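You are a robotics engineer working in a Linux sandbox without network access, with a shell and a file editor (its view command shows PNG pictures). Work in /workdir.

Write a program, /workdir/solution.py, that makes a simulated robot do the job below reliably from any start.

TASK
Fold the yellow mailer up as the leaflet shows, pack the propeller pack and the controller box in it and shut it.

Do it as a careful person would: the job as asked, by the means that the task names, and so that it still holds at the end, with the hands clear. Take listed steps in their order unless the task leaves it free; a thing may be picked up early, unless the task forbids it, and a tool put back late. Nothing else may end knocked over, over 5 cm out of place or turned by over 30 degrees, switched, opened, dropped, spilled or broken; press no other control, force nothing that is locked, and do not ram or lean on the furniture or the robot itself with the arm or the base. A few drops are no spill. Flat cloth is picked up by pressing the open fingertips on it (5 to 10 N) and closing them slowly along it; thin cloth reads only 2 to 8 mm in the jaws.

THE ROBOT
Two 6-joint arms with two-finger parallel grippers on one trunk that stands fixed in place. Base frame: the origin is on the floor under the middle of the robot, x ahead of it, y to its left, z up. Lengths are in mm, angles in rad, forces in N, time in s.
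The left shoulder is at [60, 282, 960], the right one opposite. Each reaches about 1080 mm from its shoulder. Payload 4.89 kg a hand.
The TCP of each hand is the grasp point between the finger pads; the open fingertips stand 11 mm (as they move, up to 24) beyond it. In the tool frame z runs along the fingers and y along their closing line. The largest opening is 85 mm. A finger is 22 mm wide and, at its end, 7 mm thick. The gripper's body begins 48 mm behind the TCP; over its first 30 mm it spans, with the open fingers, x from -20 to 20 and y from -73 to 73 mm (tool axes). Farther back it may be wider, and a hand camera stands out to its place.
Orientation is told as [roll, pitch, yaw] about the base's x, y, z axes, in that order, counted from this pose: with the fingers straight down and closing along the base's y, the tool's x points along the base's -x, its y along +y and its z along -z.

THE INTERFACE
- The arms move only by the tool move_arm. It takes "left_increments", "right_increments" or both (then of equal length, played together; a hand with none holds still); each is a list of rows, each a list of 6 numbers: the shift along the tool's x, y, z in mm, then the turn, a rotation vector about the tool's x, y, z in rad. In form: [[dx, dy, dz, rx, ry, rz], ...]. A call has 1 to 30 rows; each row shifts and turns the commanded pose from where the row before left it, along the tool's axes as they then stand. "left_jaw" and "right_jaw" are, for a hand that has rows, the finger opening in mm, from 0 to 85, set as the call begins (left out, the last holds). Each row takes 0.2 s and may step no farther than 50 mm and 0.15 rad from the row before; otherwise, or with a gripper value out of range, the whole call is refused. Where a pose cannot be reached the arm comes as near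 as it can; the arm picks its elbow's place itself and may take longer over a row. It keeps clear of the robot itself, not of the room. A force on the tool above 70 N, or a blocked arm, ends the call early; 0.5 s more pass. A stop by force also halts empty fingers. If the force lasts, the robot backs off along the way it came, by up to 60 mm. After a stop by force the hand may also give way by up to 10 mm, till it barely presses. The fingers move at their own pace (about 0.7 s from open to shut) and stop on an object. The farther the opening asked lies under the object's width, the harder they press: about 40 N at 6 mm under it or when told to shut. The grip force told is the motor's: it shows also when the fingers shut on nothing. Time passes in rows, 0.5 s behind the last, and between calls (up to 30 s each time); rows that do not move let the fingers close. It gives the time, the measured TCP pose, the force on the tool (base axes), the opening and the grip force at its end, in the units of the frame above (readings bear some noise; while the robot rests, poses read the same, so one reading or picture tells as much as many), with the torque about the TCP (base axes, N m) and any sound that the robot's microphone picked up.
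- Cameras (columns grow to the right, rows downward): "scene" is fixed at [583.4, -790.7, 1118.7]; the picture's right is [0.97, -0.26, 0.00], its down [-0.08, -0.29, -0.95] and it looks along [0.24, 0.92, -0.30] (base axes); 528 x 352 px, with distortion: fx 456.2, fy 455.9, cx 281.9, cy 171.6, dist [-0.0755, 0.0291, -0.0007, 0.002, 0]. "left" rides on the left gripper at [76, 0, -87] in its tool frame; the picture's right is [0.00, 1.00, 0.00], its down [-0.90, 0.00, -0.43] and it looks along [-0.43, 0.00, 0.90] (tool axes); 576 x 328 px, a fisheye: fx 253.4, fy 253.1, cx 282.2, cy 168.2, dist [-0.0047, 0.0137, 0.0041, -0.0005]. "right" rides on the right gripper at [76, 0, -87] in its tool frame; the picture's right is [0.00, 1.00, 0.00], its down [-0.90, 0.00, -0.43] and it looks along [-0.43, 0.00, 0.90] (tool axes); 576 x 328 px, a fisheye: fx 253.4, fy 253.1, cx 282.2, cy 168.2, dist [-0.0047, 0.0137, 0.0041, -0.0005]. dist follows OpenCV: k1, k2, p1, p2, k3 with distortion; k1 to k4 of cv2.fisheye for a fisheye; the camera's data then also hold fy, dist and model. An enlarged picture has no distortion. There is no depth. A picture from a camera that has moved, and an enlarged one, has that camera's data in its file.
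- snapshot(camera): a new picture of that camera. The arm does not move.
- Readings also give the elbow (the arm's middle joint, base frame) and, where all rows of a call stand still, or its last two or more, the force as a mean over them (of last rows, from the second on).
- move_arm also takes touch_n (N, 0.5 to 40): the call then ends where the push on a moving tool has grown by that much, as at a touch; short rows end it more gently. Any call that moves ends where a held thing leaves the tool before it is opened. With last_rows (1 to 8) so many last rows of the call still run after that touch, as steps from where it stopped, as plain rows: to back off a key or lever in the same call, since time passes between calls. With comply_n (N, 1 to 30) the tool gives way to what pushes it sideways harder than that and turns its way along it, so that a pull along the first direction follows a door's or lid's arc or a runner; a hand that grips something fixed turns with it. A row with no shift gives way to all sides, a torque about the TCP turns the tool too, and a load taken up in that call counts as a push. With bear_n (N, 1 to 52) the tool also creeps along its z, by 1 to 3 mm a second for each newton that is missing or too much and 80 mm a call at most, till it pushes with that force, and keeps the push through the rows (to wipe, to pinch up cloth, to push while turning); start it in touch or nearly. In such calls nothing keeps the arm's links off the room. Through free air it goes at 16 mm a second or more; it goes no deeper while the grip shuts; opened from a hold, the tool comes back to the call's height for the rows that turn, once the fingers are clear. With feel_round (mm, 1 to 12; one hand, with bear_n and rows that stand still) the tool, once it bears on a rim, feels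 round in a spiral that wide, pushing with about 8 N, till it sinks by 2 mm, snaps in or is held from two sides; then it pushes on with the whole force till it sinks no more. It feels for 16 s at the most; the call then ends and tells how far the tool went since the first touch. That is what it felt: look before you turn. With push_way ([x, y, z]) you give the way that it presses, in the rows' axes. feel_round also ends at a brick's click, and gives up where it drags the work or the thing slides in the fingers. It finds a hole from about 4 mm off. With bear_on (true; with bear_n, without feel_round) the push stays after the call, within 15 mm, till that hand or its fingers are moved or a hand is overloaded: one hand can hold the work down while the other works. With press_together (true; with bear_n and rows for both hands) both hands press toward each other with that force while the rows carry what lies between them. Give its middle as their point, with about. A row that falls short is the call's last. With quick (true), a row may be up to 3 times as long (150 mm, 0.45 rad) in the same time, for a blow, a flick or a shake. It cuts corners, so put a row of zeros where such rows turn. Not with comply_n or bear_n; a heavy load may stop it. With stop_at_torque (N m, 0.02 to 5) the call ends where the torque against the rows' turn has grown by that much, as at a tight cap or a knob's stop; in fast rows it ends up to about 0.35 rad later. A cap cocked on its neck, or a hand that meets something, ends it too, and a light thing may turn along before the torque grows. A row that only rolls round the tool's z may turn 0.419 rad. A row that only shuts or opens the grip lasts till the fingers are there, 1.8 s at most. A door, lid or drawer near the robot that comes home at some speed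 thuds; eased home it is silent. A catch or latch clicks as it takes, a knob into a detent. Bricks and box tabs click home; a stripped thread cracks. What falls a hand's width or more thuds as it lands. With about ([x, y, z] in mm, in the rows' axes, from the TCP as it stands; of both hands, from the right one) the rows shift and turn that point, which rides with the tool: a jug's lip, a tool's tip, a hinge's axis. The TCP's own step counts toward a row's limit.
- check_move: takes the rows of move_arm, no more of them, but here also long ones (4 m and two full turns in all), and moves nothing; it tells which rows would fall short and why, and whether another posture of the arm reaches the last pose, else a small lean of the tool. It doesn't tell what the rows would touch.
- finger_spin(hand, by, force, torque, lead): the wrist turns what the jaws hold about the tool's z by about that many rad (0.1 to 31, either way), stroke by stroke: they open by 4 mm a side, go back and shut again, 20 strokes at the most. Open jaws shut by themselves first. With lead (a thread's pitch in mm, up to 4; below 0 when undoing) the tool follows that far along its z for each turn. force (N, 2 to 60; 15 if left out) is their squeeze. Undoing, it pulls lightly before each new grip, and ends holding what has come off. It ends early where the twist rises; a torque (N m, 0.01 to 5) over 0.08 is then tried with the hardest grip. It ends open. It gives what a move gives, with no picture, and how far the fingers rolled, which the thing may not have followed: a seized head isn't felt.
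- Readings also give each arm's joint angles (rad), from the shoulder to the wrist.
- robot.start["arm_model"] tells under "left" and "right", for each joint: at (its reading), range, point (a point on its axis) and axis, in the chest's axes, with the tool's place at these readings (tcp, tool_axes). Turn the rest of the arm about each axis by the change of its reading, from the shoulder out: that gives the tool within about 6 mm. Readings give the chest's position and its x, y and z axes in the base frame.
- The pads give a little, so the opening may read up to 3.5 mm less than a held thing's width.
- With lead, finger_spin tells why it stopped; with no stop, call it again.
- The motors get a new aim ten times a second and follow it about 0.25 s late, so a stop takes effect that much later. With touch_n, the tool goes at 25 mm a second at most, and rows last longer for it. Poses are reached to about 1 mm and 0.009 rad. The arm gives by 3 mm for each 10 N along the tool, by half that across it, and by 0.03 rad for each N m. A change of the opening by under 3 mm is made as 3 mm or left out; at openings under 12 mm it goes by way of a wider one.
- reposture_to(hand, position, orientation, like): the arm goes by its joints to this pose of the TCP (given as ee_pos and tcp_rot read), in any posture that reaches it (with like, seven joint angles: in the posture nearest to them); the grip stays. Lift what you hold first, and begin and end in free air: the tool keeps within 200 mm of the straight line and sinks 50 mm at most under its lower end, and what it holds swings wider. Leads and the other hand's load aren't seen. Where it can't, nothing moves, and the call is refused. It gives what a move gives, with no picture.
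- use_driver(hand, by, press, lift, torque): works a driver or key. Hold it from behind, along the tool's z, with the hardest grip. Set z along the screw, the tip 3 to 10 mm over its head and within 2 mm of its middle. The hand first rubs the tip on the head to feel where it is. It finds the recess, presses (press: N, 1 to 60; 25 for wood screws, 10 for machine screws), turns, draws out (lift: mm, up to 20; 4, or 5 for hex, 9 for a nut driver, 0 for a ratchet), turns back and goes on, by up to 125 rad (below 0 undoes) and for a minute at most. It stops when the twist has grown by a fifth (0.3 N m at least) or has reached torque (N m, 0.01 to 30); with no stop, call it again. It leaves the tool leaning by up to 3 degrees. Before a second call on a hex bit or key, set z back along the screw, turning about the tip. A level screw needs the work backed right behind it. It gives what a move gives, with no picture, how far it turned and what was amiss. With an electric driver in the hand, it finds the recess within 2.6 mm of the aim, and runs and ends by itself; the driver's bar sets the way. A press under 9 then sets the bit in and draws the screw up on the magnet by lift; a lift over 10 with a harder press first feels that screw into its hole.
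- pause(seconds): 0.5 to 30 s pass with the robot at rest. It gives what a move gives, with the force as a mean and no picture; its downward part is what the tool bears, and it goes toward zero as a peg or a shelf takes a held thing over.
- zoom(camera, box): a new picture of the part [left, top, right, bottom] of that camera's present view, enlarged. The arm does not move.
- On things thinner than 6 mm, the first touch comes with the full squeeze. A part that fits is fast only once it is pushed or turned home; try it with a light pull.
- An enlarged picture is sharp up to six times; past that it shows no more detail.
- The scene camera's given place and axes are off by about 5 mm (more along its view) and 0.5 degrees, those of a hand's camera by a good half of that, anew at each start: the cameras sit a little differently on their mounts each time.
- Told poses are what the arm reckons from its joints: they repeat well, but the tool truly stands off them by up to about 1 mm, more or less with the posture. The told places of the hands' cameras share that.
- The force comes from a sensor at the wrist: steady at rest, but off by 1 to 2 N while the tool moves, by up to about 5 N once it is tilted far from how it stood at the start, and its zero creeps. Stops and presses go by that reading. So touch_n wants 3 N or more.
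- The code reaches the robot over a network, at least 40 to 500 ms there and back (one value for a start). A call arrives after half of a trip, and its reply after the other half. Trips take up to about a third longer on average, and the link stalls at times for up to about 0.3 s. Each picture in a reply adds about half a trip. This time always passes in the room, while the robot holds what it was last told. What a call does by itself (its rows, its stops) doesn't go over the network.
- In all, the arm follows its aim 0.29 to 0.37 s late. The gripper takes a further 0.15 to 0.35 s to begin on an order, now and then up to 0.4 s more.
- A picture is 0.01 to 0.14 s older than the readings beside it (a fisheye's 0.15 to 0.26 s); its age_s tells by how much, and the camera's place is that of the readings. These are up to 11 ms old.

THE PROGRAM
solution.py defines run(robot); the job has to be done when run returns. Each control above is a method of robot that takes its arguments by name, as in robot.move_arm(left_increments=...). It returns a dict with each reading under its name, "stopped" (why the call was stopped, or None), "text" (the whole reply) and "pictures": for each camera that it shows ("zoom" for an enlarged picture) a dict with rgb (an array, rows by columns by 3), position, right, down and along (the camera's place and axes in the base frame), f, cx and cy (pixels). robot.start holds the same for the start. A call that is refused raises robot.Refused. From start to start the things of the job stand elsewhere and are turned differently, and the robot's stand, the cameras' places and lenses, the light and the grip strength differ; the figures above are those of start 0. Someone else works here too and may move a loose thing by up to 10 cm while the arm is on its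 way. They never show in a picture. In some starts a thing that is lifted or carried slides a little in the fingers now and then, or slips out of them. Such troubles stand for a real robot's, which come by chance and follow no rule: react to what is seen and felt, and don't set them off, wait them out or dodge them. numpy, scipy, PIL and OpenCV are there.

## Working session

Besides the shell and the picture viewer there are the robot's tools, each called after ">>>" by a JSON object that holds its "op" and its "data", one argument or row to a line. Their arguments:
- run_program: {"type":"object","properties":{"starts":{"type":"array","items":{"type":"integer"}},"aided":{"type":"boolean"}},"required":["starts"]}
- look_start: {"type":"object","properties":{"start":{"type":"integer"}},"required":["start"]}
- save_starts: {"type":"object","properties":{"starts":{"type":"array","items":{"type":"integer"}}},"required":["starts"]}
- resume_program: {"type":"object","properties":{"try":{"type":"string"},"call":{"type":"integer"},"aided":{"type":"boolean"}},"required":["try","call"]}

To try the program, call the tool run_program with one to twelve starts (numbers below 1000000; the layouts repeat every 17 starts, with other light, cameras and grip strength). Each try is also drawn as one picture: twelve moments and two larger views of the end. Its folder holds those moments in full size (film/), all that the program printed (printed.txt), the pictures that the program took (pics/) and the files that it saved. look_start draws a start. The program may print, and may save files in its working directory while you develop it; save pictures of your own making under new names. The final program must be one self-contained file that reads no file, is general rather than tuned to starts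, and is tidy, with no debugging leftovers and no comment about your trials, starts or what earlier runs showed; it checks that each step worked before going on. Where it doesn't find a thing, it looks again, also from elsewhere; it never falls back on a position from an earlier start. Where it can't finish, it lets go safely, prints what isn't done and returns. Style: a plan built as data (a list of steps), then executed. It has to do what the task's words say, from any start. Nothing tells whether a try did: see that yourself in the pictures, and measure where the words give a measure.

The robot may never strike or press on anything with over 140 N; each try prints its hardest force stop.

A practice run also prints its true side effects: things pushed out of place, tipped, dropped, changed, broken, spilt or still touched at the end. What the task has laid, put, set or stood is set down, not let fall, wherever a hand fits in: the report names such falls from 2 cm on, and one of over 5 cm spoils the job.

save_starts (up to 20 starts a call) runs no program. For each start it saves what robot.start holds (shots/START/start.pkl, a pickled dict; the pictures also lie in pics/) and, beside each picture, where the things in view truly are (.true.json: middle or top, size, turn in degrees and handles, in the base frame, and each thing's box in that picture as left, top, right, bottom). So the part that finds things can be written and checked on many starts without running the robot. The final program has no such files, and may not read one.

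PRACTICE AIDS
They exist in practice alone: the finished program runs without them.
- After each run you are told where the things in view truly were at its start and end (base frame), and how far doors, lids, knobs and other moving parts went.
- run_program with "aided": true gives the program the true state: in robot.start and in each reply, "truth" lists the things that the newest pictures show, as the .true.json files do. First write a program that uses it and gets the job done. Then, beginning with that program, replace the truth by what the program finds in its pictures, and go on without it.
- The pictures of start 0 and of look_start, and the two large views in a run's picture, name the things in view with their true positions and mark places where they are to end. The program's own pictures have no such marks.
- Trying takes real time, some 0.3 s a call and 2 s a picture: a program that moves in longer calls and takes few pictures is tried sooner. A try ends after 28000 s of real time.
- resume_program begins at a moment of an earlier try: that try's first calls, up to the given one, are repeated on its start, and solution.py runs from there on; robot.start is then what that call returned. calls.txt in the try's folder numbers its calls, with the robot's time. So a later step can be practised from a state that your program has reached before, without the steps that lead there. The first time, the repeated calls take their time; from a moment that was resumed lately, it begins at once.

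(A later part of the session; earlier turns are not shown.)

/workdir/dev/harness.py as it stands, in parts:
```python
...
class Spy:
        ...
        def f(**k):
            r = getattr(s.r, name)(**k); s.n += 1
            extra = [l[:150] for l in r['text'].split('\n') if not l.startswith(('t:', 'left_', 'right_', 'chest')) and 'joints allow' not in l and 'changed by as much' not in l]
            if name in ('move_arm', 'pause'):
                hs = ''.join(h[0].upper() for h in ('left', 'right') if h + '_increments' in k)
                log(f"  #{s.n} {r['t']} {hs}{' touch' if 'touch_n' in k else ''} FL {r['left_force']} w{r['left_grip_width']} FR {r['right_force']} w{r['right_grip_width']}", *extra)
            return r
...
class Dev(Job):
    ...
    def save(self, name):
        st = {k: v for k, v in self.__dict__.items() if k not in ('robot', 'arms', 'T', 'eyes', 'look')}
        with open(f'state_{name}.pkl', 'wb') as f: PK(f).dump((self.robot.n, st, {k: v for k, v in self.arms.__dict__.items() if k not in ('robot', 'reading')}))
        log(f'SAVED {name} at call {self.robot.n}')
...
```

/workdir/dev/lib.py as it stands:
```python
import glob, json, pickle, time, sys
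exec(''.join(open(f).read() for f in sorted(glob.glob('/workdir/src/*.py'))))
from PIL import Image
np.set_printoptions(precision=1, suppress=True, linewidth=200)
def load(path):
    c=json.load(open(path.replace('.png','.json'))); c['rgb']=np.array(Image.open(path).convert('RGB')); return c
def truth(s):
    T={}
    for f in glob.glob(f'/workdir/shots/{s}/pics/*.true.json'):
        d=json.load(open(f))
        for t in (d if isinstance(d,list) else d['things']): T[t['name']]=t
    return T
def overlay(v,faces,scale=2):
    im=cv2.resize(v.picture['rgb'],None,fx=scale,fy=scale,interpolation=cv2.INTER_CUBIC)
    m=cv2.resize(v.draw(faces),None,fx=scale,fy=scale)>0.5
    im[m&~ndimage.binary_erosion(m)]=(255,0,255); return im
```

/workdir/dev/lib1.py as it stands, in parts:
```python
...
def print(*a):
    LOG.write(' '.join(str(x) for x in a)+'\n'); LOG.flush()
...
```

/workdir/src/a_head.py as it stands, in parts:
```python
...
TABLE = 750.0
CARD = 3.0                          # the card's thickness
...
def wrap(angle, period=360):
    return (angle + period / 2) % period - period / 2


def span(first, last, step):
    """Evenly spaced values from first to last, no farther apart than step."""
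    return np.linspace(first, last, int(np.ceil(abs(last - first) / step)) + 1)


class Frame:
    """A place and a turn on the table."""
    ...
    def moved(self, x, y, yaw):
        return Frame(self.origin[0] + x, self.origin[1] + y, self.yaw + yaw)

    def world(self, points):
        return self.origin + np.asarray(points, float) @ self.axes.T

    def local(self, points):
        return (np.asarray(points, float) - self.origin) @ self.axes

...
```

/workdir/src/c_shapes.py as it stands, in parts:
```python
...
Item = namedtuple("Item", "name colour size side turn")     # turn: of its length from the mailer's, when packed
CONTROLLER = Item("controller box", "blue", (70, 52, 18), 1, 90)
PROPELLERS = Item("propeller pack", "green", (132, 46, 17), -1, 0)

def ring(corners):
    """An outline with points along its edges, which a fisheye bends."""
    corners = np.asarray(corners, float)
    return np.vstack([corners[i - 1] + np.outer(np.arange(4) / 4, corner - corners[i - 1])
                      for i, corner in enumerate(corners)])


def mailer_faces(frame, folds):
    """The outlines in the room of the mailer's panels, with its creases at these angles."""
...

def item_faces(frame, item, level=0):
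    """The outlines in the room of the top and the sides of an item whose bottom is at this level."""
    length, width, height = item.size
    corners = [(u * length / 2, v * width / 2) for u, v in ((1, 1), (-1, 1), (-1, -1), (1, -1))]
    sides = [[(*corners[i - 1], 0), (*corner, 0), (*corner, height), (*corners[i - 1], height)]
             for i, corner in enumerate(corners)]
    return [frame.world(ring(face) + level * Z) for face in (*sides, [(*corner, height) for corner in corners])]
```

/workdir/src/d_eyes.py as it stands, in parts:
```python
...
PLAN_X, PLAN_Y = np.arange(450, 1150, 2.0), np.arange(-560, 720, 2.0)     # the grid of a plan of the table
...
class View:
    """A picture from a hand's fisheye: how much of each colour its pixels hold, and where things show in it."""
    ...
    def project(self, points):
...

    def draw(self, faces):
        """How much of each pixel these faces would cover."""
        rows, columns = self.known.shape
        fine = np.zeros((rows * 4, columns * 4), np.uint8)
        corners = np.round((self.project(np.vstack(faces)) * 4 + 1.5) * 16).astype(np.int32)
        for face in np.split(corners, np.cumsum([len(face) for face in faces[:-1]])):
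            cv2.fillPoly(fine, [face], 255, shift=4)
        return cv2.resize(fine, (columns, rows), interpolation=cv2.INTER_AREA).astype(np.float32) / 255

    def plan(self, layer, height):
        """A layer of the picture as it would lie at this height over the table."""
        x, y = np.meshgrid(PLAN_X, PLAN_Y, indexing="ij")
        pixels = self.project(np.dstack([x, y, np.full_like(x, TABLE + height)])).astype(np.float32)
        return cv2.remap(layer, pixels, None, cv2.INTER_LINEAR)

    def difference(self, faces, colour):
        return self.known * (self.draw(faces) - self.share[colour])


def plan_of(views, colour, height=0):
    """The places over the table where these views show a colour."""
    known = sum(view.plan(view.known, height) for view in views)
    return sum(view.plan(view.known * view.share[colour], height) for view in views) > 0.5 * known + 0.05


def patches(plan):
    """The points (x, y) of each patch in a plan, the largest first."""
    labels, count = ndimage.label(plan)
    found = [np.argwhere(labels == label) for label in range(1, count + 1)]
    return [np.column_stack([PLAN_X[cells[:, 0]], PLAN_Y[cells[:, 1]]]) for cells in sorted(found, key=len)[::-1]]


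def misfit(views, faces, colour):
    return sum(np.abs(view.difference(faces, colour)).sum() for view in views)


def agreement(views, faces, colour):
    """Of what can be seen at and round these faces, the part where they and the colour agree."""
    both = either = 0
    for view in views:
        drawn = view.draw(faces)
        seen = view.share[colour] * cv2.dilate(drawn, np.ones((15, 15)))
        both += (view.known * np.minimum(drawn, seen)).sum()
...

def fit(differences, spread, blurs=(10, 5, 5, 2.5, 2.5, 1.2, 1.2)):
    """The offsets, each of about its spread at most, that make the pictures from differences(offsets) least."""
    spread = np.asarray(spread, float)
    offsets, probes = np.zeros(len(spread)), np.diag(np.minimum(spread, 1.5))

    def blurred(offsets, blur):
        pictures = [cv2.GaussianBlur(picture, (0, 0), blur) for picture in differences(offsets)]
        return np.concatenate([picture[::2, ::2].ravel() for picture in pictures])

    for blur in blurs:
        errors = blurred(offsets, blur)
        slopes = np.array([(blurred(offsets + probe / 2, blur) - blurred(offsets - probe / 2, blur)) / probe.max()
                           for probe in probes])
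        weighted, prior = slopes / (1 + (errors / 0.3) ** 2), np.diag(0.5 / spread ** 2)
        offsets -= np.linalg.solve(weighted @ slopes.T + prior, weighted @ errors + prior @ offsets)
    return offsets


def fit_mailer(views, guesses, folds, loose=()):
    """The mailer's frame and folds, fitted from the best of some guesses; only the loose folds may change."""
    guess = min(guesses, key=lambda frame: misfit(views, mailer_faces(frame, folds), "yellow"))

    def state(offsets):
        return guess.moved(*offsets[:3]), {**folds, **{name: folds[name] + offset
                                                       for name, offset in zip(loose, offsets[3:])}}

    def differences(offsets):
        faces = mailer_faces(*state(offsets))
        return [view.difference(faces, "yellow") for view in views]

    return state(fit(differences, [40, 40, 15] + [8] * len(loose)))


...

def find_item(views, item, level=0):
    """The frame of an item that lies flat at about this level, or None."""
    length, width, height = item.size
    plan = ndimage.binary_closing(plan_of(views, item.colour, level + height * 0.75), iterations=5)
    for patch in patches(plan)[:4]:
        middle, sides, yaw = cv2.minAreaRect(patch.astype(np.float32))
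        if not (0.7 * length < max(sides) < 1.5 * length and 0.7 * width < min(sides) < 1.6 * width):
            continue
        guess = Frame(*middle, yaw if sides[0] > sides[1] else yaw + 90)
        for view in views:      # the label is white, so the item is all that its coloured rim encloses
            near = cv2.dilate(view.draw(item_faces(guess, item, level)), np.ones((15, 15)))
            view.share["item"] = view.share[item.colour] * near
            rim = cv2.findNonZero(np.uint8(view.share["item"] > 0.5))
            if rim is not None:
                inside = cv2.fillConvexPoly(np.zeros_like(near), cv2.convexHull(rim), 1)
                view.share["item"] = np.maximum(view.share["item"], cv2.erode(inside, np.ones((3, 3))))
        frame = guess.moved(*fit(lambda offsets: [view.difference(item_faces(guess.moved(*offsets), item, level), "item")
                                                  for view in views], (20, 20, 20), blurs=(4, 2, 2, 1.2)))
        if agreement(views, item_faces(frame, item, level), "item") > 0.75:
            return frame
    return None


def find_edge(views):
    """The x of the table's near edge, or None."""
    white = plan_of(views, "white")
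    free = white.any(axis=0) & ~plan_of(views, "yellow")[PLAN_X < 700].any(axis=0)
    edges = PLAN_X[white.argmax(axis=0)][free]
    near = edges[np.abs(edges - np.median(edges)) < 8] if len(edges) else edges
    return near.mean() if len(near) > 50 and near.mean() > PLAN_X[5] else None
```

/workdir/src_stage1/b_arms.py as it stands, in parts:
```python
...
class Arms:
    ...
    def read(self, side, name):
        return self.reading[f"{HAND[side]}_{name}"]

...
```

View /tmp/m.png

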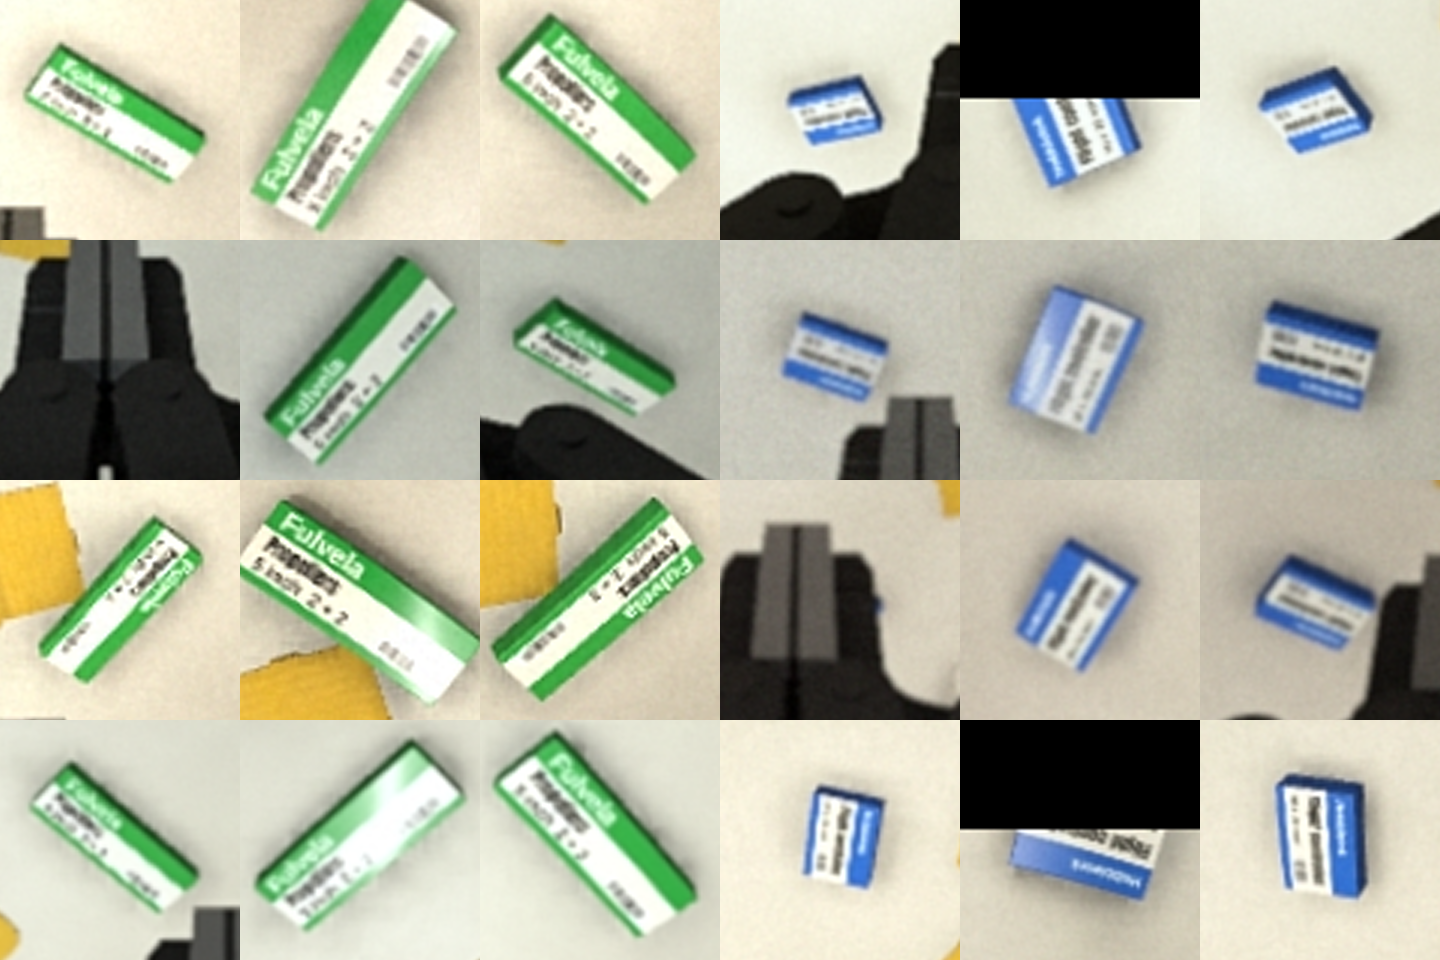

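```bash
cd /workdir; python3 - <<'E'
import re
s=open('src/c_shapes.py').read()
i=s.index('def item_faces')
s=s[:i]+'''LABEL = (-0.41, 0.16)       # across an item's top, in widths from its middle: a white label between coloured bands


def item_faces(frame, item, level=0):
    """The outlines in the room of an item's sides, top and label, when its bottom is at this level."""
    length, width, height = item.size
    corners = [(u * length / 2, v * width / 2) for u, v in ((1, 1), (-1, 1), (-1, -1), (1, -1))]
    sides = [[(*corners[i - 1], 0), (*corner, 0), (*corner, height), (*corners[i - 1], height)]
             for i, corner in enumerate(corners)]
    top = [(u, v, height) for u, v in corners]
    label = [(u, LABEL[int(v > 0)] * width, height) for u, v in corners]
    return [frame.world(ring(face) + level * Z) for face in (*sides, top, label)]
'''
open('src/c_shapes.py','w').write(s)
s=open('src/d_eyes.py').read()
i=s.index('def find_item')
s=s[:i]+'''def find_item(views, item, level=0):
    """The frame of an item that lies flat at about this level, or None."""
    length, width, height = item.size
    plan = plan_of(views, item.colour, level + height)
    grid = np.dstack(np.meshgrid(*[np.arange(-50, 51) * 2.0] * 2, [TABLE], indexing="ij"))
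    matches = []
    for yaw in range(0, 360, 10):
        u, v, _ = np.moveaxis(Frame(0, 0, yaw).local(grid), 2, 0)
        beyond = np.maximum(np.abs(u) - length / 2, np.abs(v) - width / 2)
        bands = (beyond < 0) & ((v < LABEL[0] * width) | (v > LABEL[1] * width))
        pattern = np.select([bands, beyond < 0, (beyond > 8) & (beyond < 20)], [1, -0.7, -0.7])
        score = cv2.filter2D(plan, -1, pattern / bands.sum())
        row, column = np.unravel_index(score.argmax(), score.shape)
        matches.append((-score.max(), PLAN_X[row], PLAN_Y[column], yaw))

    def drawings(frame):
        faces = item_faces(frame, item, level)
        return [view.draw(faces) - view.draw(faces[-1:]) for view in views]

    guess = min((Frame(*match[1:]) for match in sorted(matches)[:6]),
                key=lambda frame: misfit(views, drawings(frame), item.colour))
    frame = guess.moved(*fit(lambda offsets: differences(views, drawings(guess.moved(*offsets)), item.colour),
                             (20, 20, 20), blurs=(3, 2, 1.2, 1.2)))
    DBG.append(agreement(views, drawings(frame), item.colour))
    return frame if agreement(views, drawings(frame), item.colour) > 0.5 else None


def find_edge(views):
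    """The x of the table's near edge, where the dark floor gives way to white, or None."""
    white = sum(view.plan(view.share["white"], 0) for view in views)
    rise = np.diff(white[:, np.abs(PLAN_Y) < 400].mean(axis=1), prepend=np.inf) / len(views)
    rise = ndimage.gaussian_filter1d(np.clip(rise, 0, None), 1)
    near = np.abs(PLAN_X - PLAN_X[rise.argmax()]) < 7
    DBG.append(rise[near].sum())
    return np.average(PLAN_X[near], weights=rise[near]) - 1 if rise[near].sum() > 0.2 else None


def calibrate(views, frame):
    """Fit how the cameras sit on the hands to these views of the flat blank; gives the blank's frame."""
    mounts = list({id(view.mount): view.mount for view in views}.values())

    def errors(offsets):
        for mount, values in zip(mounts, np.split(offsets[3:], len(mounts))):
            mount[:] = values * (1, 1, 1, 0.2, 0.2, 0.2)
        return differences(views, mailer_drawings(views, frame.moved(*offsets[:3]), {}), "yellow")

    offsets = fit(errors, [20, 20, 10] + [2, 2, 2, 1.2, 1.2, 1.2] * len(mounts), blurs=(3, 1.5, 1.2))
    errors(offsets)
    return frame.moved(*offsets[:3])
DBG=[]
'''
s=s.replace('''    def difference(self, faces, colour):
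        return self.known * (self.draw(faces) - self.share[colour])

''','')
s=s.replace('''    """The places over the table where these views show a colour."""
    known = sum(view.plan(view.known, height) for view in views)
    return sum(view.plan(view.known * view.share[colour], height) for view in views) > 0.5 * known + 0.05
''','''    """How much of a colour these views show at each place over the table."""
    known = sum(view.plan(view.known, height) for view in views)
    return sum(view.plan(view.known * view.share[colour], height) for view in views) / (known + 0.1)
''')
s=s.replace('''def misfit(views, faces, colour):
    return sum(np.abs(view.difference(faces, colour)).sum() for view in views)


def agreement(views, faces, colour):
    """Of what can be seen at and round these faces, the part where they and the colour agree."""
    both = either = 0
    for view in views:
        drawn = view.draw(faces)
''','''def differences(views, drawings, colour):
    return [view.known * (drawn - view.share[colour]) for view, drawn in zip(views, drawings)]


def misfit(views, drawings, colour):
    return sum(np.abs(difference).sum() for difference in differences(views, drawings, colour))


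def agreement(views, drawings, colour):
    """Of what can be seen at and round the drawn thing, the part where the drawings and the colour agree."""
    both = either = 0
    for view, drawn in zip(views, drawings):
''')
s=s.replace('def fit(differences,','def fit(errors_at,').replace('from differences(offsets) least','from errors_at(offsets) least').replace('for picture in differences(offsets)]','for picture in errors_at(offsets)]')
i=s.index('def fit_mailer'); k=s.index('def find_item')
s=s[:i]+'''def mailer_drawings(views, frame, folds):
    faces = mailer_faces(frame, folds)
    return [view.draw(faces) for view in views]


def fit_mailer(views, guesses, folds, loose=()):
    """The mailer's frame and folds, fitted from the best of some guesses; only the loose folds may change."""
    guess = min(guesses, key=lambda frame: misfit(views, mailer_drawings(views, frame, folds), "yellow"))

    def state(offsets):
        return guess.moved(*offsets[:3]), {**folds, **{name: folds[name] + offset
                                                       for name, offset in zip(loose, offsets[3:])}}

    return state(fit(lambda offsets: differences(views, mailer_drawings(views, *state(offsets)), "yellow"),
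                     [40, 40, 15] + [8] * len(loose)))


def find_blank(views):
    """The frame of the flat blank, or None."""
    for patch in patches(plan_of(views, "yellow", CARD) > 0.5)[:2]:
        middles = [Frame(*patch.mean(axis=0), yaw) for yaw in range(0, 360, 8)]
        frame, _ = fit_mailer(views, [Frame(*middle.world((0, -48, 0))[:2], middle.yaw) for middle in middles], {})
        if agreement(views, mailer_drawings(views, frame, {}), "yellow") > 0.85:
            return frame
    return None


'''+s[k:]
open('src/d_eyes.py','w').write(s)
E
cat > /tmp/t.py <<'E'
exec(open('dev/lib.py').read())
def err(f,t,p=360): return None if f is None else np.r_[f.origin[:2]-t['centre'][:2],wrap(f.yaw-t['yaw'],p)]
for s in (1,3,6,7,8,9,10,12,13,14):
    T=truth(s); fs=[f for f in sorted(glob.glob(f'runs/035_start{s}/pics/*.png')) if '000_' not in f]
    M={'left':np.zeros(6),'right':np.zeros(6)}
    V=[View(load(f),M['left' if 'left' in f else 'right']) for f in fs]; DBG.clear()
    t0=time.time(); b=find_blank(V); e0=err(b,T['yellow mailer']); t1=time.time(); b=calibrate(V,b); t2=time.time()
    it=[err(find_item(V,i),T[i.name],180) for i in (PROPELLERS,CONTROLLER)]; t3=time.time()
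    print(s,e0,err(b,T['yellow mailer']),*it,f'{find_edge(V):.1f}',np.array(DBG)*100,f'{t1-t0:.0f} {t2-t1:.0f} {t3-t2:.0f}s'); print('     ',M['left'],M['right'])
E
python3 /tmp/t.py
```

```text
1 [ 0.7  0.5 -0.1] [ 0.4  0.6 -0.3] [ 0.7  2.  -0.8] [ 2.1 -0.4 -0.2] 598.8 [74.9 80.9 87.3] 3 2 3s
      [ 0.7 -0.5  3.6  0.   0.1 -0. ] [0.2 0.1 2.4 0.3 0.1 0.1]
3 [ 1.5 -3.2 -0.2] [ 1.7 -1.4 -0.5] [ 3.2 -0.9  0.2] [-0.1 -1.3 -0.1] 648.4 [81.3 75.2 86. ] 2 2 3s
      [ 0.9 -1.1 -1.9 -0.2 -0.   0.3] [ 1.8  1.1 -4.2 -0.1  0.2  0.1]
6 [-4.4  0.6  0.4] [-2.8  0.1  0.2] None [-0.6  0.6 -0. ] 645.7 [48.4 77.8 65.4] 2 2 3s
      [ 2.8 -0.3  1.1 -0.2 -0.   0.1] [-0.2 -0.8  3.1 -0.  -0.1 -0.1]
7 [ 2.4 -1.6  0.3] [ 1.   0.7 -0.1] None [ 1.3 -0.3 -0.6] 598.2 [40.5 76.9 85.7] 2 2 4s
      [ 1.3 -1.  -0.3 -0.1  0.1  0.2] [ 1.8 -2.5 -4.4  0.1  0.2 -0.3]
8 [-1.6 -1.6  0.5] [-1.1  0.7  0.4] [-1.   0.6  1. ] [0.4 1.3 0. ] 597.0 [77.8 78.7 75.6] 3 3 4s
      [ 1.4 -0.1 -0.3 -0.1  0.3  0.2] [ 1.1 -0.9  0.9 -0.2  0.  -0.2]
9 [-4.7 -5.1  0.5] [-0.2 -0.4  0.4] [-1.4  2.   0.2] [ 1.3 -0.8  0.3] 597.3 [73.8 74.9 89.3] 3 3 4s
      [ 1.   0.1  3.1 -0.3  0.2  0.2] [ 1.6  3.3 -0.3 -0.5  0.3  0.2]
10 [-3.6 -3.   0.1] [ 0.4  0.6 -0.2] [ 1.3  1.6 -0.7] [ 0.8 -0.9  0.1] 597.6 [84.7 78.7 73.4] 2 3 3s
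      [ 3.3  0.9  6.  -0.2  0.2  0.2] [2.5 1.5 3.5 0.1 0.1 0.4]
12 [-5.5 -2.1 -0.6] [-1.8 -1.7 -0.7] [ 0.2 -1.7  0.1] [-1.7  0.9 -0.5] 648.4 [80.3 79.  47.1] 2 3 4s
      [-0.1 -0.7  4.8 -0.2 -0.   0.3] [ 1.   1.   2.3 -0.4 -0.2  0.3]
13 [ 0.8 -3.3  0.2] [ 1.7 -1.   0. ] [ 2.3 -0.7  0.1] [ 1.5 -0.4  0.5] 599.0 [82. 75. 87.] 3 3 4s
      [ 1.6 -1.4 -5.5 -0.3  0.1  0.2] [ 1.3 -0.1 -0.3 -0.3  0.1  0.1]
14 [-4.1 -0.4  0.1] [-1.  -0.1  0.4] [-0.4  0.8  0.6] [ 1.2 -1.4  0.4] 596.8 [76.1 81.6 86.1] 3 2 4s
      [ 0.4  0.6  4.9  0.1  0.2 -0.2] [-2.5 -0.3  2.6 -0.3 -0.1 -0.2]
```

```bash
cd /workdir; python3 - <<'E'
s=open('src/d_eyes.py').read()
i=s.index('    guess = min((Frame(*match'); k=s.index('def find_edge')
s=s[:i]+'''    def fitted(guess):
        return guess.moved(*fit(lambda offsets: differences(views, drawings(guess.moved(*offsets)), item.colour),
                                (20, 20, 20), blurs=(3, 2, 1.2, 1.2)))

    best = min(matches)
    turned = min(match for match in matches if abs(wrap(match[3] - best[3])) > 135)
    frame = min((fitted(Frame(*match[1:])) for match in (best, turned)),
                key=lambda frame: misfit(views, drawings(frame), item.colour))
    DBG.append(agreement(views, drawings(frame), item.colour))
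    return frame if agreement(views, drawings(frame), item.colour) > 0.55 else None


'''+s[k:]
s=s.replace('weights=rise[near]) - 1 if','weights=rise[near]) if')
open('src/d_eyes.py','w').write(s)
E
sed -i 's/; print(.     .,M.*//' /tmp/t.py; python3 /tmp/t.py
```

```text
1 [ 0.7  0.5 -0.1] [ 0.4  0.6 -0.3] [ 0.7  2.  -0.8] [ 2.1 -0.4 -0.2] 599.8 [74.9 80.9 87.3] 3 3 6s
3 [ 1.5 -3.2 -0.2] [ 1.7 -1.4 -0.5] [ 3.2 -0.9  0.2] [-0.1 -1.3 -0.1] 649.4 [81.3 75.2 86. ] 2 2 5s
6 [-4.4  0.6  0.4] [-2.8  0.1  0.2] None [-0.6  0.6 -0. ] 646.7 [48.4 77.8 65.4] 3 3 5s
7 [ 2.4 -1.6  0.3] [ 1.   0.7 -0.1] None [ 1.3 -0.3 -0.6] 599.2 [40.5 76.9 85.7] 3 2 5s
8 [-1.6 -1.6  0.5] [-1.1  0.7  0.4] [-1.   0.6  1. ] [0.4 1.3 0. ] 598.0 [77.8 78.7 75.6] 3 2 5s
9 [-4.7 -5.1  0.5] [-0.2 -0.4  0.4] [-1.4  2.   0.2] [ 1.3 -0.8  0.3] 598.3 [73.8 74.9 89.3] 2 2 4s
10 [-3.6 -3.   0.1] [ 0.4  0.6 -0.2] [ 1.3  1.6 -0.7] [ 0.8 -0.9  0.1] 598.6 [84.7 78.7 73.4] 3 2 5s
12 [-5.5 -2.1 -0.6] [-1.8 -1.7 -0.7] [ 0.2 -1.7  0.1] [-1.7  0.9 -0.5] 649.4 [80.3 79.  47.1] 3 2 5s
13 [ 0.8 -3.3  0.2] [ 1.7 -1.   0. ] [ 2.3 -0.7  0.1] [ 1.5 -0.4  0.5] 600.0 [82. 75. 87.] 3 2 5s
14 [-4.1 -0.4  0.1] [-1.  -0.1  0.4] [-0.4  0.8  0.6] [ 1.  -1.3  0.8] 597.8 [76.1 81.1 86.1] 3 2 5s
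```

```bash
cd /workdir; cat > /tmp/t2.py <<'E'
exec(open('dev/lib.py').read().replace('exec(','exec(').replace('open(f).read()','open(f).read().replace("> 0.55 else","> 0.0 else")',1))
rows=[]
for s in (6,7):
    T=truth(s); fs=[f for f in sorted(glob.glob(f'runs/035_start{s}/pics/*.png')) if '000_' not in f]
    M={'left':np.zeros(6),'right':np.zeros(6)}
    V=[View(load(f),M['left' if 'left' in f else 'right']) for f in fs]
    calibrate(V,find_blank(V)); fr=find_item(V,PROPELLERS); t=T['propeller pack']; print(fr.origin,fr.yaw,t)
    row=[];row2=[]
    for v in V:
        c=v.project(np.array(t['centre'])); A=np.float32([[2,0,120-2*c[0]],[0,2,120-2*c[1]]])
        f=item_faces(fr,PROPELLERS); d=v.draw(f)-v.draw(f[-1:])
        row.append(cv2.warpAffine(v.picture['rgb'],A,(240,240),flags=cv2.INTER_CUBIC))
        row2.append(cv2.warpAffine(np.uint8(np.dstack([d,v.share['green'],1-v.known])*255),A,(240,240)))
    rows+= [np.hstack(row),np.hstack(row2)]
Image.fromarray(np.vstack(rows)).save('/tmp/m.png')
E
python3 /tmp/t2.py
```

```text
[870.5 487.4 750. ] 90.5695226465165 {'name': 'propeller pack', 'centre': [877.0, 488.0, 758.0], 'size': [132.0, 46.0, 17.0], 'yaw': -85.0, 'tilt': 0, 'foot_top_z': [750.0, 767.0], 'box': [309, 262, 368, 286]}
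[780.4 386.2 750. ] 142.35984619442365 {'name': 'propeller pack', 'centre': [759.0, 360.0, 760.0], 'size': [132.0, 46.0, 17.0], 'yaw': -38.0, 'tilt': 4, 'foot_top_z': [750.0, 770.0], 'box': [270, 169, 335, 233]}
```

View /tmp/m.png

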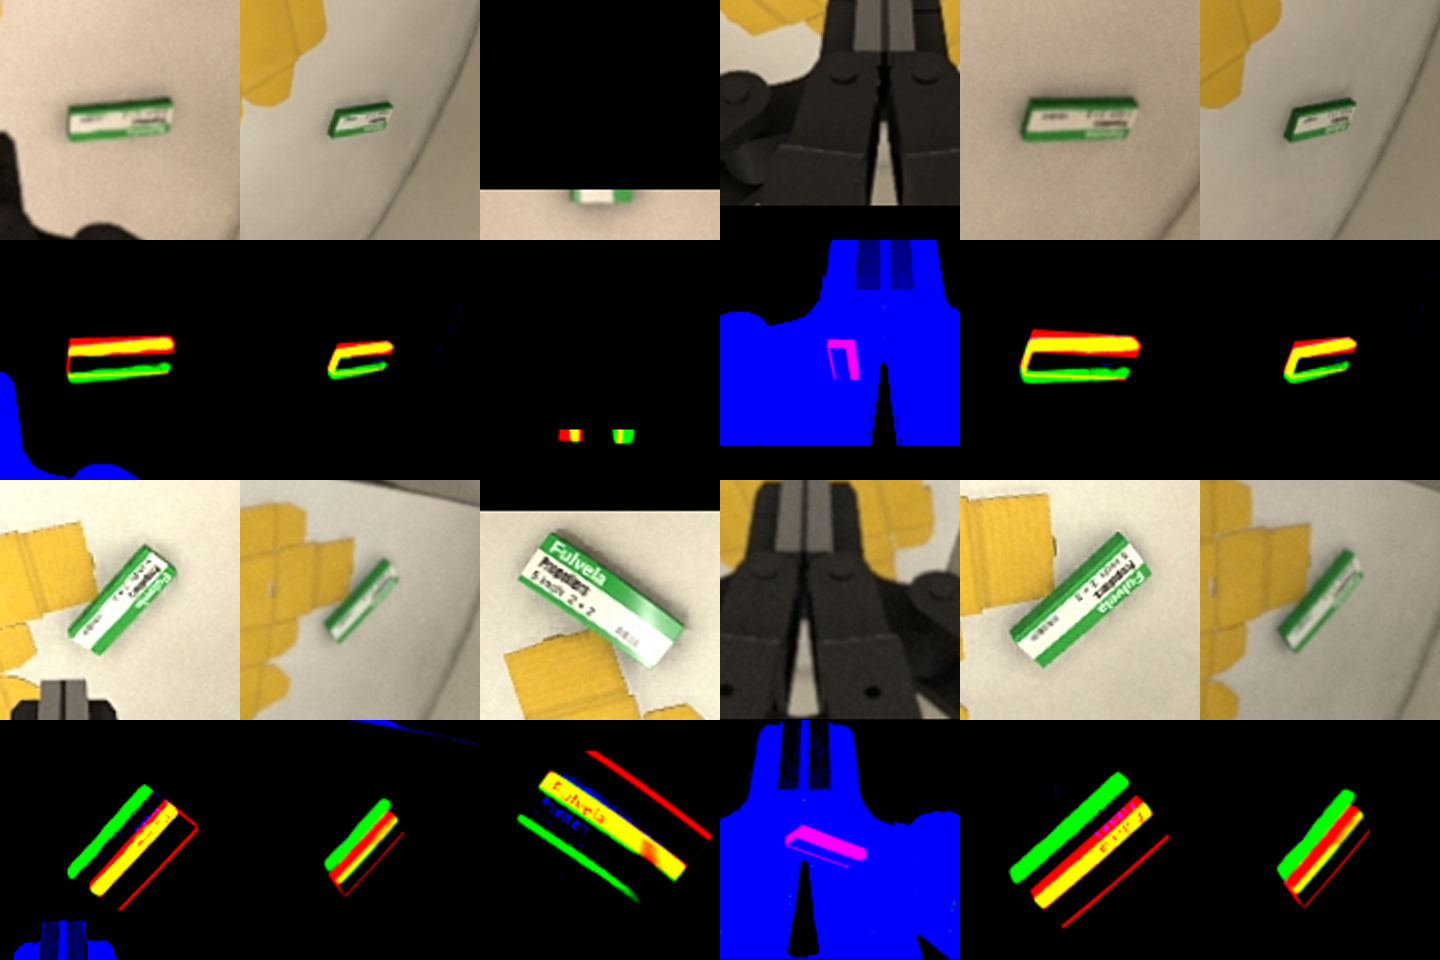

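```bash
cd /workdir; python3 - <<'E'
s=open('src/d_eyes.py').read()
i=s.index('def find_item'); k=s.index('def find_edge')
s=s[:i]+'''def item_drawings(views, frame, item, level):
    faces = item_faces(frame, item, level)
    return [view.draw(faces) - view.draw(faces[-1:]) for view in views]


def find_item(views, item, level=0):
    """The frame of an item that lies flat at about this level, or None."""
    length, width, height = item.size
    plan = plan_of(views, item.colour, level + height / 2)
    grid = np.dstack(np.meshgrid(*[np.arange(-50, 51) * 2.0] * 2, [TABLE], indexing="ij"))
    matches = []
    for yaw in range(0, 180, 10):
        beyond = (np.abs(Frame(0, 0, yaw).local(grid)) - (length / 2, width / 2, 1e3)).max(axis=2)
        score = cv2.filter2D(plan, -1, np.select([beyond < 3, beyond < 20], [1.0, -1.0]))
        row, column = np.unravel_index(score.argmax(), score.shape)
        matches.append((score.max(), PLAN_X[row], PLAN_Y[column], yaw))
    rough = Frame(*max(matches)[1:])
    guess = min((Frame(*rough.world((0, v, 0))[:2], rough.yaw + turn) for v in span(-24, 24, 4) for turn in (0, 180)),
                key=lambda frame: misfit(views, item_drawings(views, frame, item, level), item.colour))

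    def errors(offsets):
        return differences(views, item_drawings(views, guess.moved(*offsets), item, level), item.colour)

    frame = guess.moved(*fit(errors, (20, 20, 20), blurs=(3, 2, 1.2, 1.2)))
    DBG.append(agreement(views, item_drawings(views, frame, item, level), item.colour))
    return frame if agreement(views, item_drawings(views, frame, item, level), item.colour) > 0.55 else None


'''+s[k:]
i=s.index('    def draw(self'); k=s.index('    def plan(self')
s=s[:i]+'''    def draw(self, faces):
        """How much of each pixel these faces would cover."""
        drawn, corners = np.zeros_like(self.known), self.project(np.vstack(faces))
        low = np.clip(corners.min(axis=0) - 1, 0, np.subtract(drawn.shape[::-1], 1)).astype(int)
        high = np.clip(corners.max(axis=0) + 2, low + 1, drawn.shape[::-1]).astype(int)
        fine = np.zeros((high - low)[::-1] * 4, np.uint8)
        corners = np.round(((corners - low) * 4 + 1.5) * 16).astype(np.int32)
        for face in np.split(corners, np.cumsum([len(face) for face in faces[:-1]])):
            cv2.fillPoly(fine, [face], 255, shift=4)
        drawn[low[1]:high[1], low[0]:high[0]] = cv2.resize(fine, None, fx=0.25, fy=0.25, interpolation=cv2.INTER_AREA)
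        return drawn / 255

'''+s[k:]
open('src/d_eyes.py','w').write(s)
E
python3 /tmp/t.py
```

```text
1 [ 0.7  0.5 -0.1] [ 0.4  0.6 -0.3] [ 0.7  2.  -0.8] [ 2.1 -0.4 -0.2] 599.8 [74.8 80.9 87.3] 2 2 2s
3 [ 1.5 -3.2 -0.2] [ 1.7 -1.4 -0.5] [ 3.  -1.1  0.1] [-0.  -1.4 -0.2] 649.4 [81.5 75.4 86. ] 2 2 2s
6 [-4.4  0.6  0.4] [-2.8  0.1  0.2] [-1.1  0.2 -0.7] [-0.7  0.6 -0.3] 646.7 [81.3 77.9 65.4] 2 2 2s
7 [ 2.4 -1.6  0.3] [ 1.   0.7 -0.1] [ 2.2  1.8 -0. ] None 599.2 [72.6 34.4 85.7] 2 2 3s
8 [-1.6 -1.6  0.5] [-1.1  0.7  0.4] [-1.   0.6  1. ] [ 0.5  1.3 -0. ] 598.0 [77.8 78.8 75.6] 2 1 2s
9 [-4.7 -5.1  0.5] [-0.2 -0.4  0.4] [-1.4  1.9  0.1] [ 1.3 -0.7  0.3] 598.3 [73.5 75.4 89.3] 2 2 2s
10 [-3.6 -3.   0.1] [ 0.4  0.6 -0.2] [ 1.4  1.6 -0.3] [ 0.8 -0.9  0.1] 598.6 [84.7 78.7 73.4] 2 2 2s
12 [-5.5 -2.1 -0.6] [-1.8 -1.7 -0.7] [ 0.2 -1.4  0.1] [-1.7  0.9 -0.5] 649.4 [79.9 79.  47.1] 2 2 2s
13 [ 0.8 -3.3  0.2] [ 1.7 -1.   0. ] [ 2.3 -0.7  0.2] [ 1.5 -0.4  0.8] 600.0 [81.9 74.9 87. ] 2 2 2s
14 [-4.1 -0.4  0.1] [-1.  -0.1  0.4] [-0.4  0.8  0.6] [ 1.2 -1.4  0.4] 597.8 [76.2 81.6 86.1] 2 2 2s
```

```bash
cd /workdir; cat > /tmp/t2.py <<'E'
exec(open('dev/lib.py').read().replace('open(f).read()','open(f).read().replace("> 0.55 else","> 0.0 else").replace("    rough = Frame","    print(np.array(matches).T)\\n    rough = Frame")',1))
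s=7
T=truth(s); fs=[f for f in sorted(glob.glob(f'runs/035_start{s}/pics/*.png')) if '000_' not in f]
V=[View(load(f),np.zeros(6)) for f in fs]
fr=find_item(V,CONTROLLER); print(fr.origin,fr.yaw,T['controller box'])
E
python3 /tmp/t2.py
```

```text
[[ 302.3  294.8  277.8  292.9  335.9  367.1  362.5  314.6  266.9  244.8  277.8  301.3  339.2  378.   404.5  400.7  372.4  343. ]
 [ 954.   952.   952.   952.   954.   954.   954.   954.   952.   942.   942.   944.   948.   952.   952.   952.   954.   956. ]
 [-170.  -170.  -172.  -176.  -178.  -178.  -178.  -176.  -178.  -176.  -182.  -184.  -184.  -180.  -182.  -180.  -178.  -170. ]
 [   0.    10.    20.    30.    40.    50.    60.    70.    80.    90.   100.   110.   120.   130.   140.   150.   160.   170. ]]
[ 957.  -184.5  750. ] 139.8710461599071 {'name': 'controller box', 'centre': [951.0, -176.0, 759.0], 'size': [70.0, 52.0, 18.0], 'yaw': -127.0, 'tilt': 0, 'foot_top_z': [750.0, 768.0], 'box': [86, 240, 114, 268]}
```

```bash
cd /workdir; python3 - <<'E'
s=open('src/d_eyes.py').read()
i=s.index('    rough = Frame(*max'); k=s.index('    def errors(offsets):\n        return differences(views, item')
s=s[:i]+'''    turns = [Frame(*max(matches)[1:]).moved(0, 0, turn) for turn in range(0, 360, 90)]
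    guess = min((Frame(*frame.world((0, v, 0))[:2], frame.yaw) for frame in turns for v in span(-24, 24, 4)),
                key=lambda frame: misfit(views, item_drawings(views, frame, item, level), item.colour))

'''+s[k:]
open('src/d_eyes.py','w').write(s)
E
python3 /tmp/t.py
cat > /tmp/t2.py <<'E'
exec(open('dev/lib.py').read())
def err(f,t,p=360): return None if f is None else np.r_[f.origin[:2]-t['centre'][:2],wrap(f.yaw-t['yaw'],p)]
for s in range(17):
    T=truth(s); V=[View(load(f'shots/{s}/pics/000_{h}.png'),np.zeros(6)) for h in ('left','right')]; DBG.clear()
    print(s,*[err(find_item(V,i),T[i.name],180) if i.name in T else 'n/a' for i in (PROPELLERS,CONTROLLER)],find_edge(V),np.array(DBG)*100)
E
python3 /tmp/t2.py
```

```text
1 [ 0.7  0.5 -0.1] [ 0.4  0.6 -0.3] [ 0.7  2.  -0.8] [ 2.1 -0.4 -0.2] 599.8 [74.8 80.9 87.3] 2 2 2s
3 [ 1.5 -3.2 -0.2] [ 1.7 -1.4 -0.5] [ 3.  -1.1  0.1] [-0.  -1.4 -0.2] 649.4 [81.5 75.4 86. ] 1 1 2s
6 [-4.4  0.6  0.4] [-2.8  0.1  0.2] [-1.1  0.2 -0.7] [-0.7  0.6 -0.3] 646.7 [81.3 77.9 65.4] 1 1 2s
7 [ 2.4 -1.6  0.3] [ 1.   0.7 -0.1] [ 2.2  1.8 -0. ] [ 1.4 -0.3 -0.6] 599.2 [72.6 76.9 85.7] 2 2 3s
8 [-1.6 -1.6  0.5] [-1.1  0.7  0.4] [-1.   0.6  1. ] [ 0.5  1.3 -0. ] 598.0 [77.8 78.8 75.6] 2 2 2s
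9 [-4.7 -5.1  0.5] [-0.2 -0.4  0.4] [-1.4  1.9  0.1] [ 1.3 -0.7  0.3] 598.3 [73.5 75.4 89.3] 2 1 2s
10 [-3.6 -3.   0.1] [ 0.4  0.6 -0.2] [ 1.4  1.6 -0.3] [ 0.8 -0.9  0.1] 598.6 [84.7 78.7 73.4] 2 2 3s
12 [-5.5 -2.1 -0.6] [-1.8 -1.7 -0.7] [ 0.2 -1.4  0.1] [-1.7  0.9 -0.5] 649.4 [79.9 79.  47.1] 2 2 2s
13 [ 0.8 -3.3  0.2] [ 1.7 -1.   0. ] [ 2.3 -0.7  0.2] [ 1.5 -0.4  0.8] 600.0 [81.9 74.9 87. ] 1 2 2s
14 [-4.1 -0.4  0.1] [-1.  -0.1  0.4] [-0.4  0.8  0.6] [ 1.2 -1.4  0.4] 597.8 [76.2 81.6 86.1] 1 1 2s
0 [-1.2  0.5  0.7] [ 0.7 -2.3  1.7] 597.8998442544901 [73.4 73.5 80.5]
1 [3.6 0.1 0.3] [ 4.9 -1.6 -0.3] 600.5573671559162 [80.4 72.5 91.8]
2 [-2.  -0.6 -0.3] [-2.9  1.3  0.2] 595.5469844269775 [70.1 68.6 85.9]
3 [ 0.7 -1.5  0.5] [ 2.9 -2.1  2. ] 648.562472617085 [75.6 71.9 84.2]
4 [-1.3 -5.2 -0.4] [-1.7 -4.1 -0.4] 596.3259913470498 [76.1 73.  82.2]
5 [ 0.6  0.6 -0.1] [ 0.1 -0.7  1. ] 596.729781761862 [80.4 75.1 99.5]
6 [-2.2  0.1 -1. ] [0.8 0.1 0.9] 645.948749414413 [65.9 74.5 71.2]
7 [ 3.9 -0.5  0.1] None 602.2173612098413 [70.5 51.9 98.8]
8 [-1.  -2.1  1. ] [ 2.2 -0.6 -1.2] 598.4832959386662 [68.2 74.3 81.8]
9 [-6.9 -8.2  0.1] [-7.3 -4.3  1.1] 593.0107122985817 [71.8 57.6 91.9]
10 [ 2.  -1.5 -0.4] None 597.4542924943445 [85.  48.  65.7]
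11 [-3.9  0.6  0.5] [-0.6 -1.9  0.4] 596.669342502491 [72.  66.7 96.7]
12 [-3.8 -7.8  1. ] [ 2.9 -4.1 -1.9] 646.8526128983347 [62.9 69.8 39. ]
13 [ 0.9 -4.1  0.5] [ 0.4 -3.3 -2.8] 598.8708045723348 [77.5 65.6 98.2]
14 [ 0.4 -0.8  0.6] [-0.6  3.2  0.7] 595.9577005217039 [66.2 63.8 86.9]
15 [ 1.2  0.9 -0.2] None 593.2903105438133 [75.4 54.3 53.9]
16 [-2.1 -1.5 -0.2] [ 1.4 -3.   0.4] 597.5700522758214 [81.4 77.5 90.8]
```

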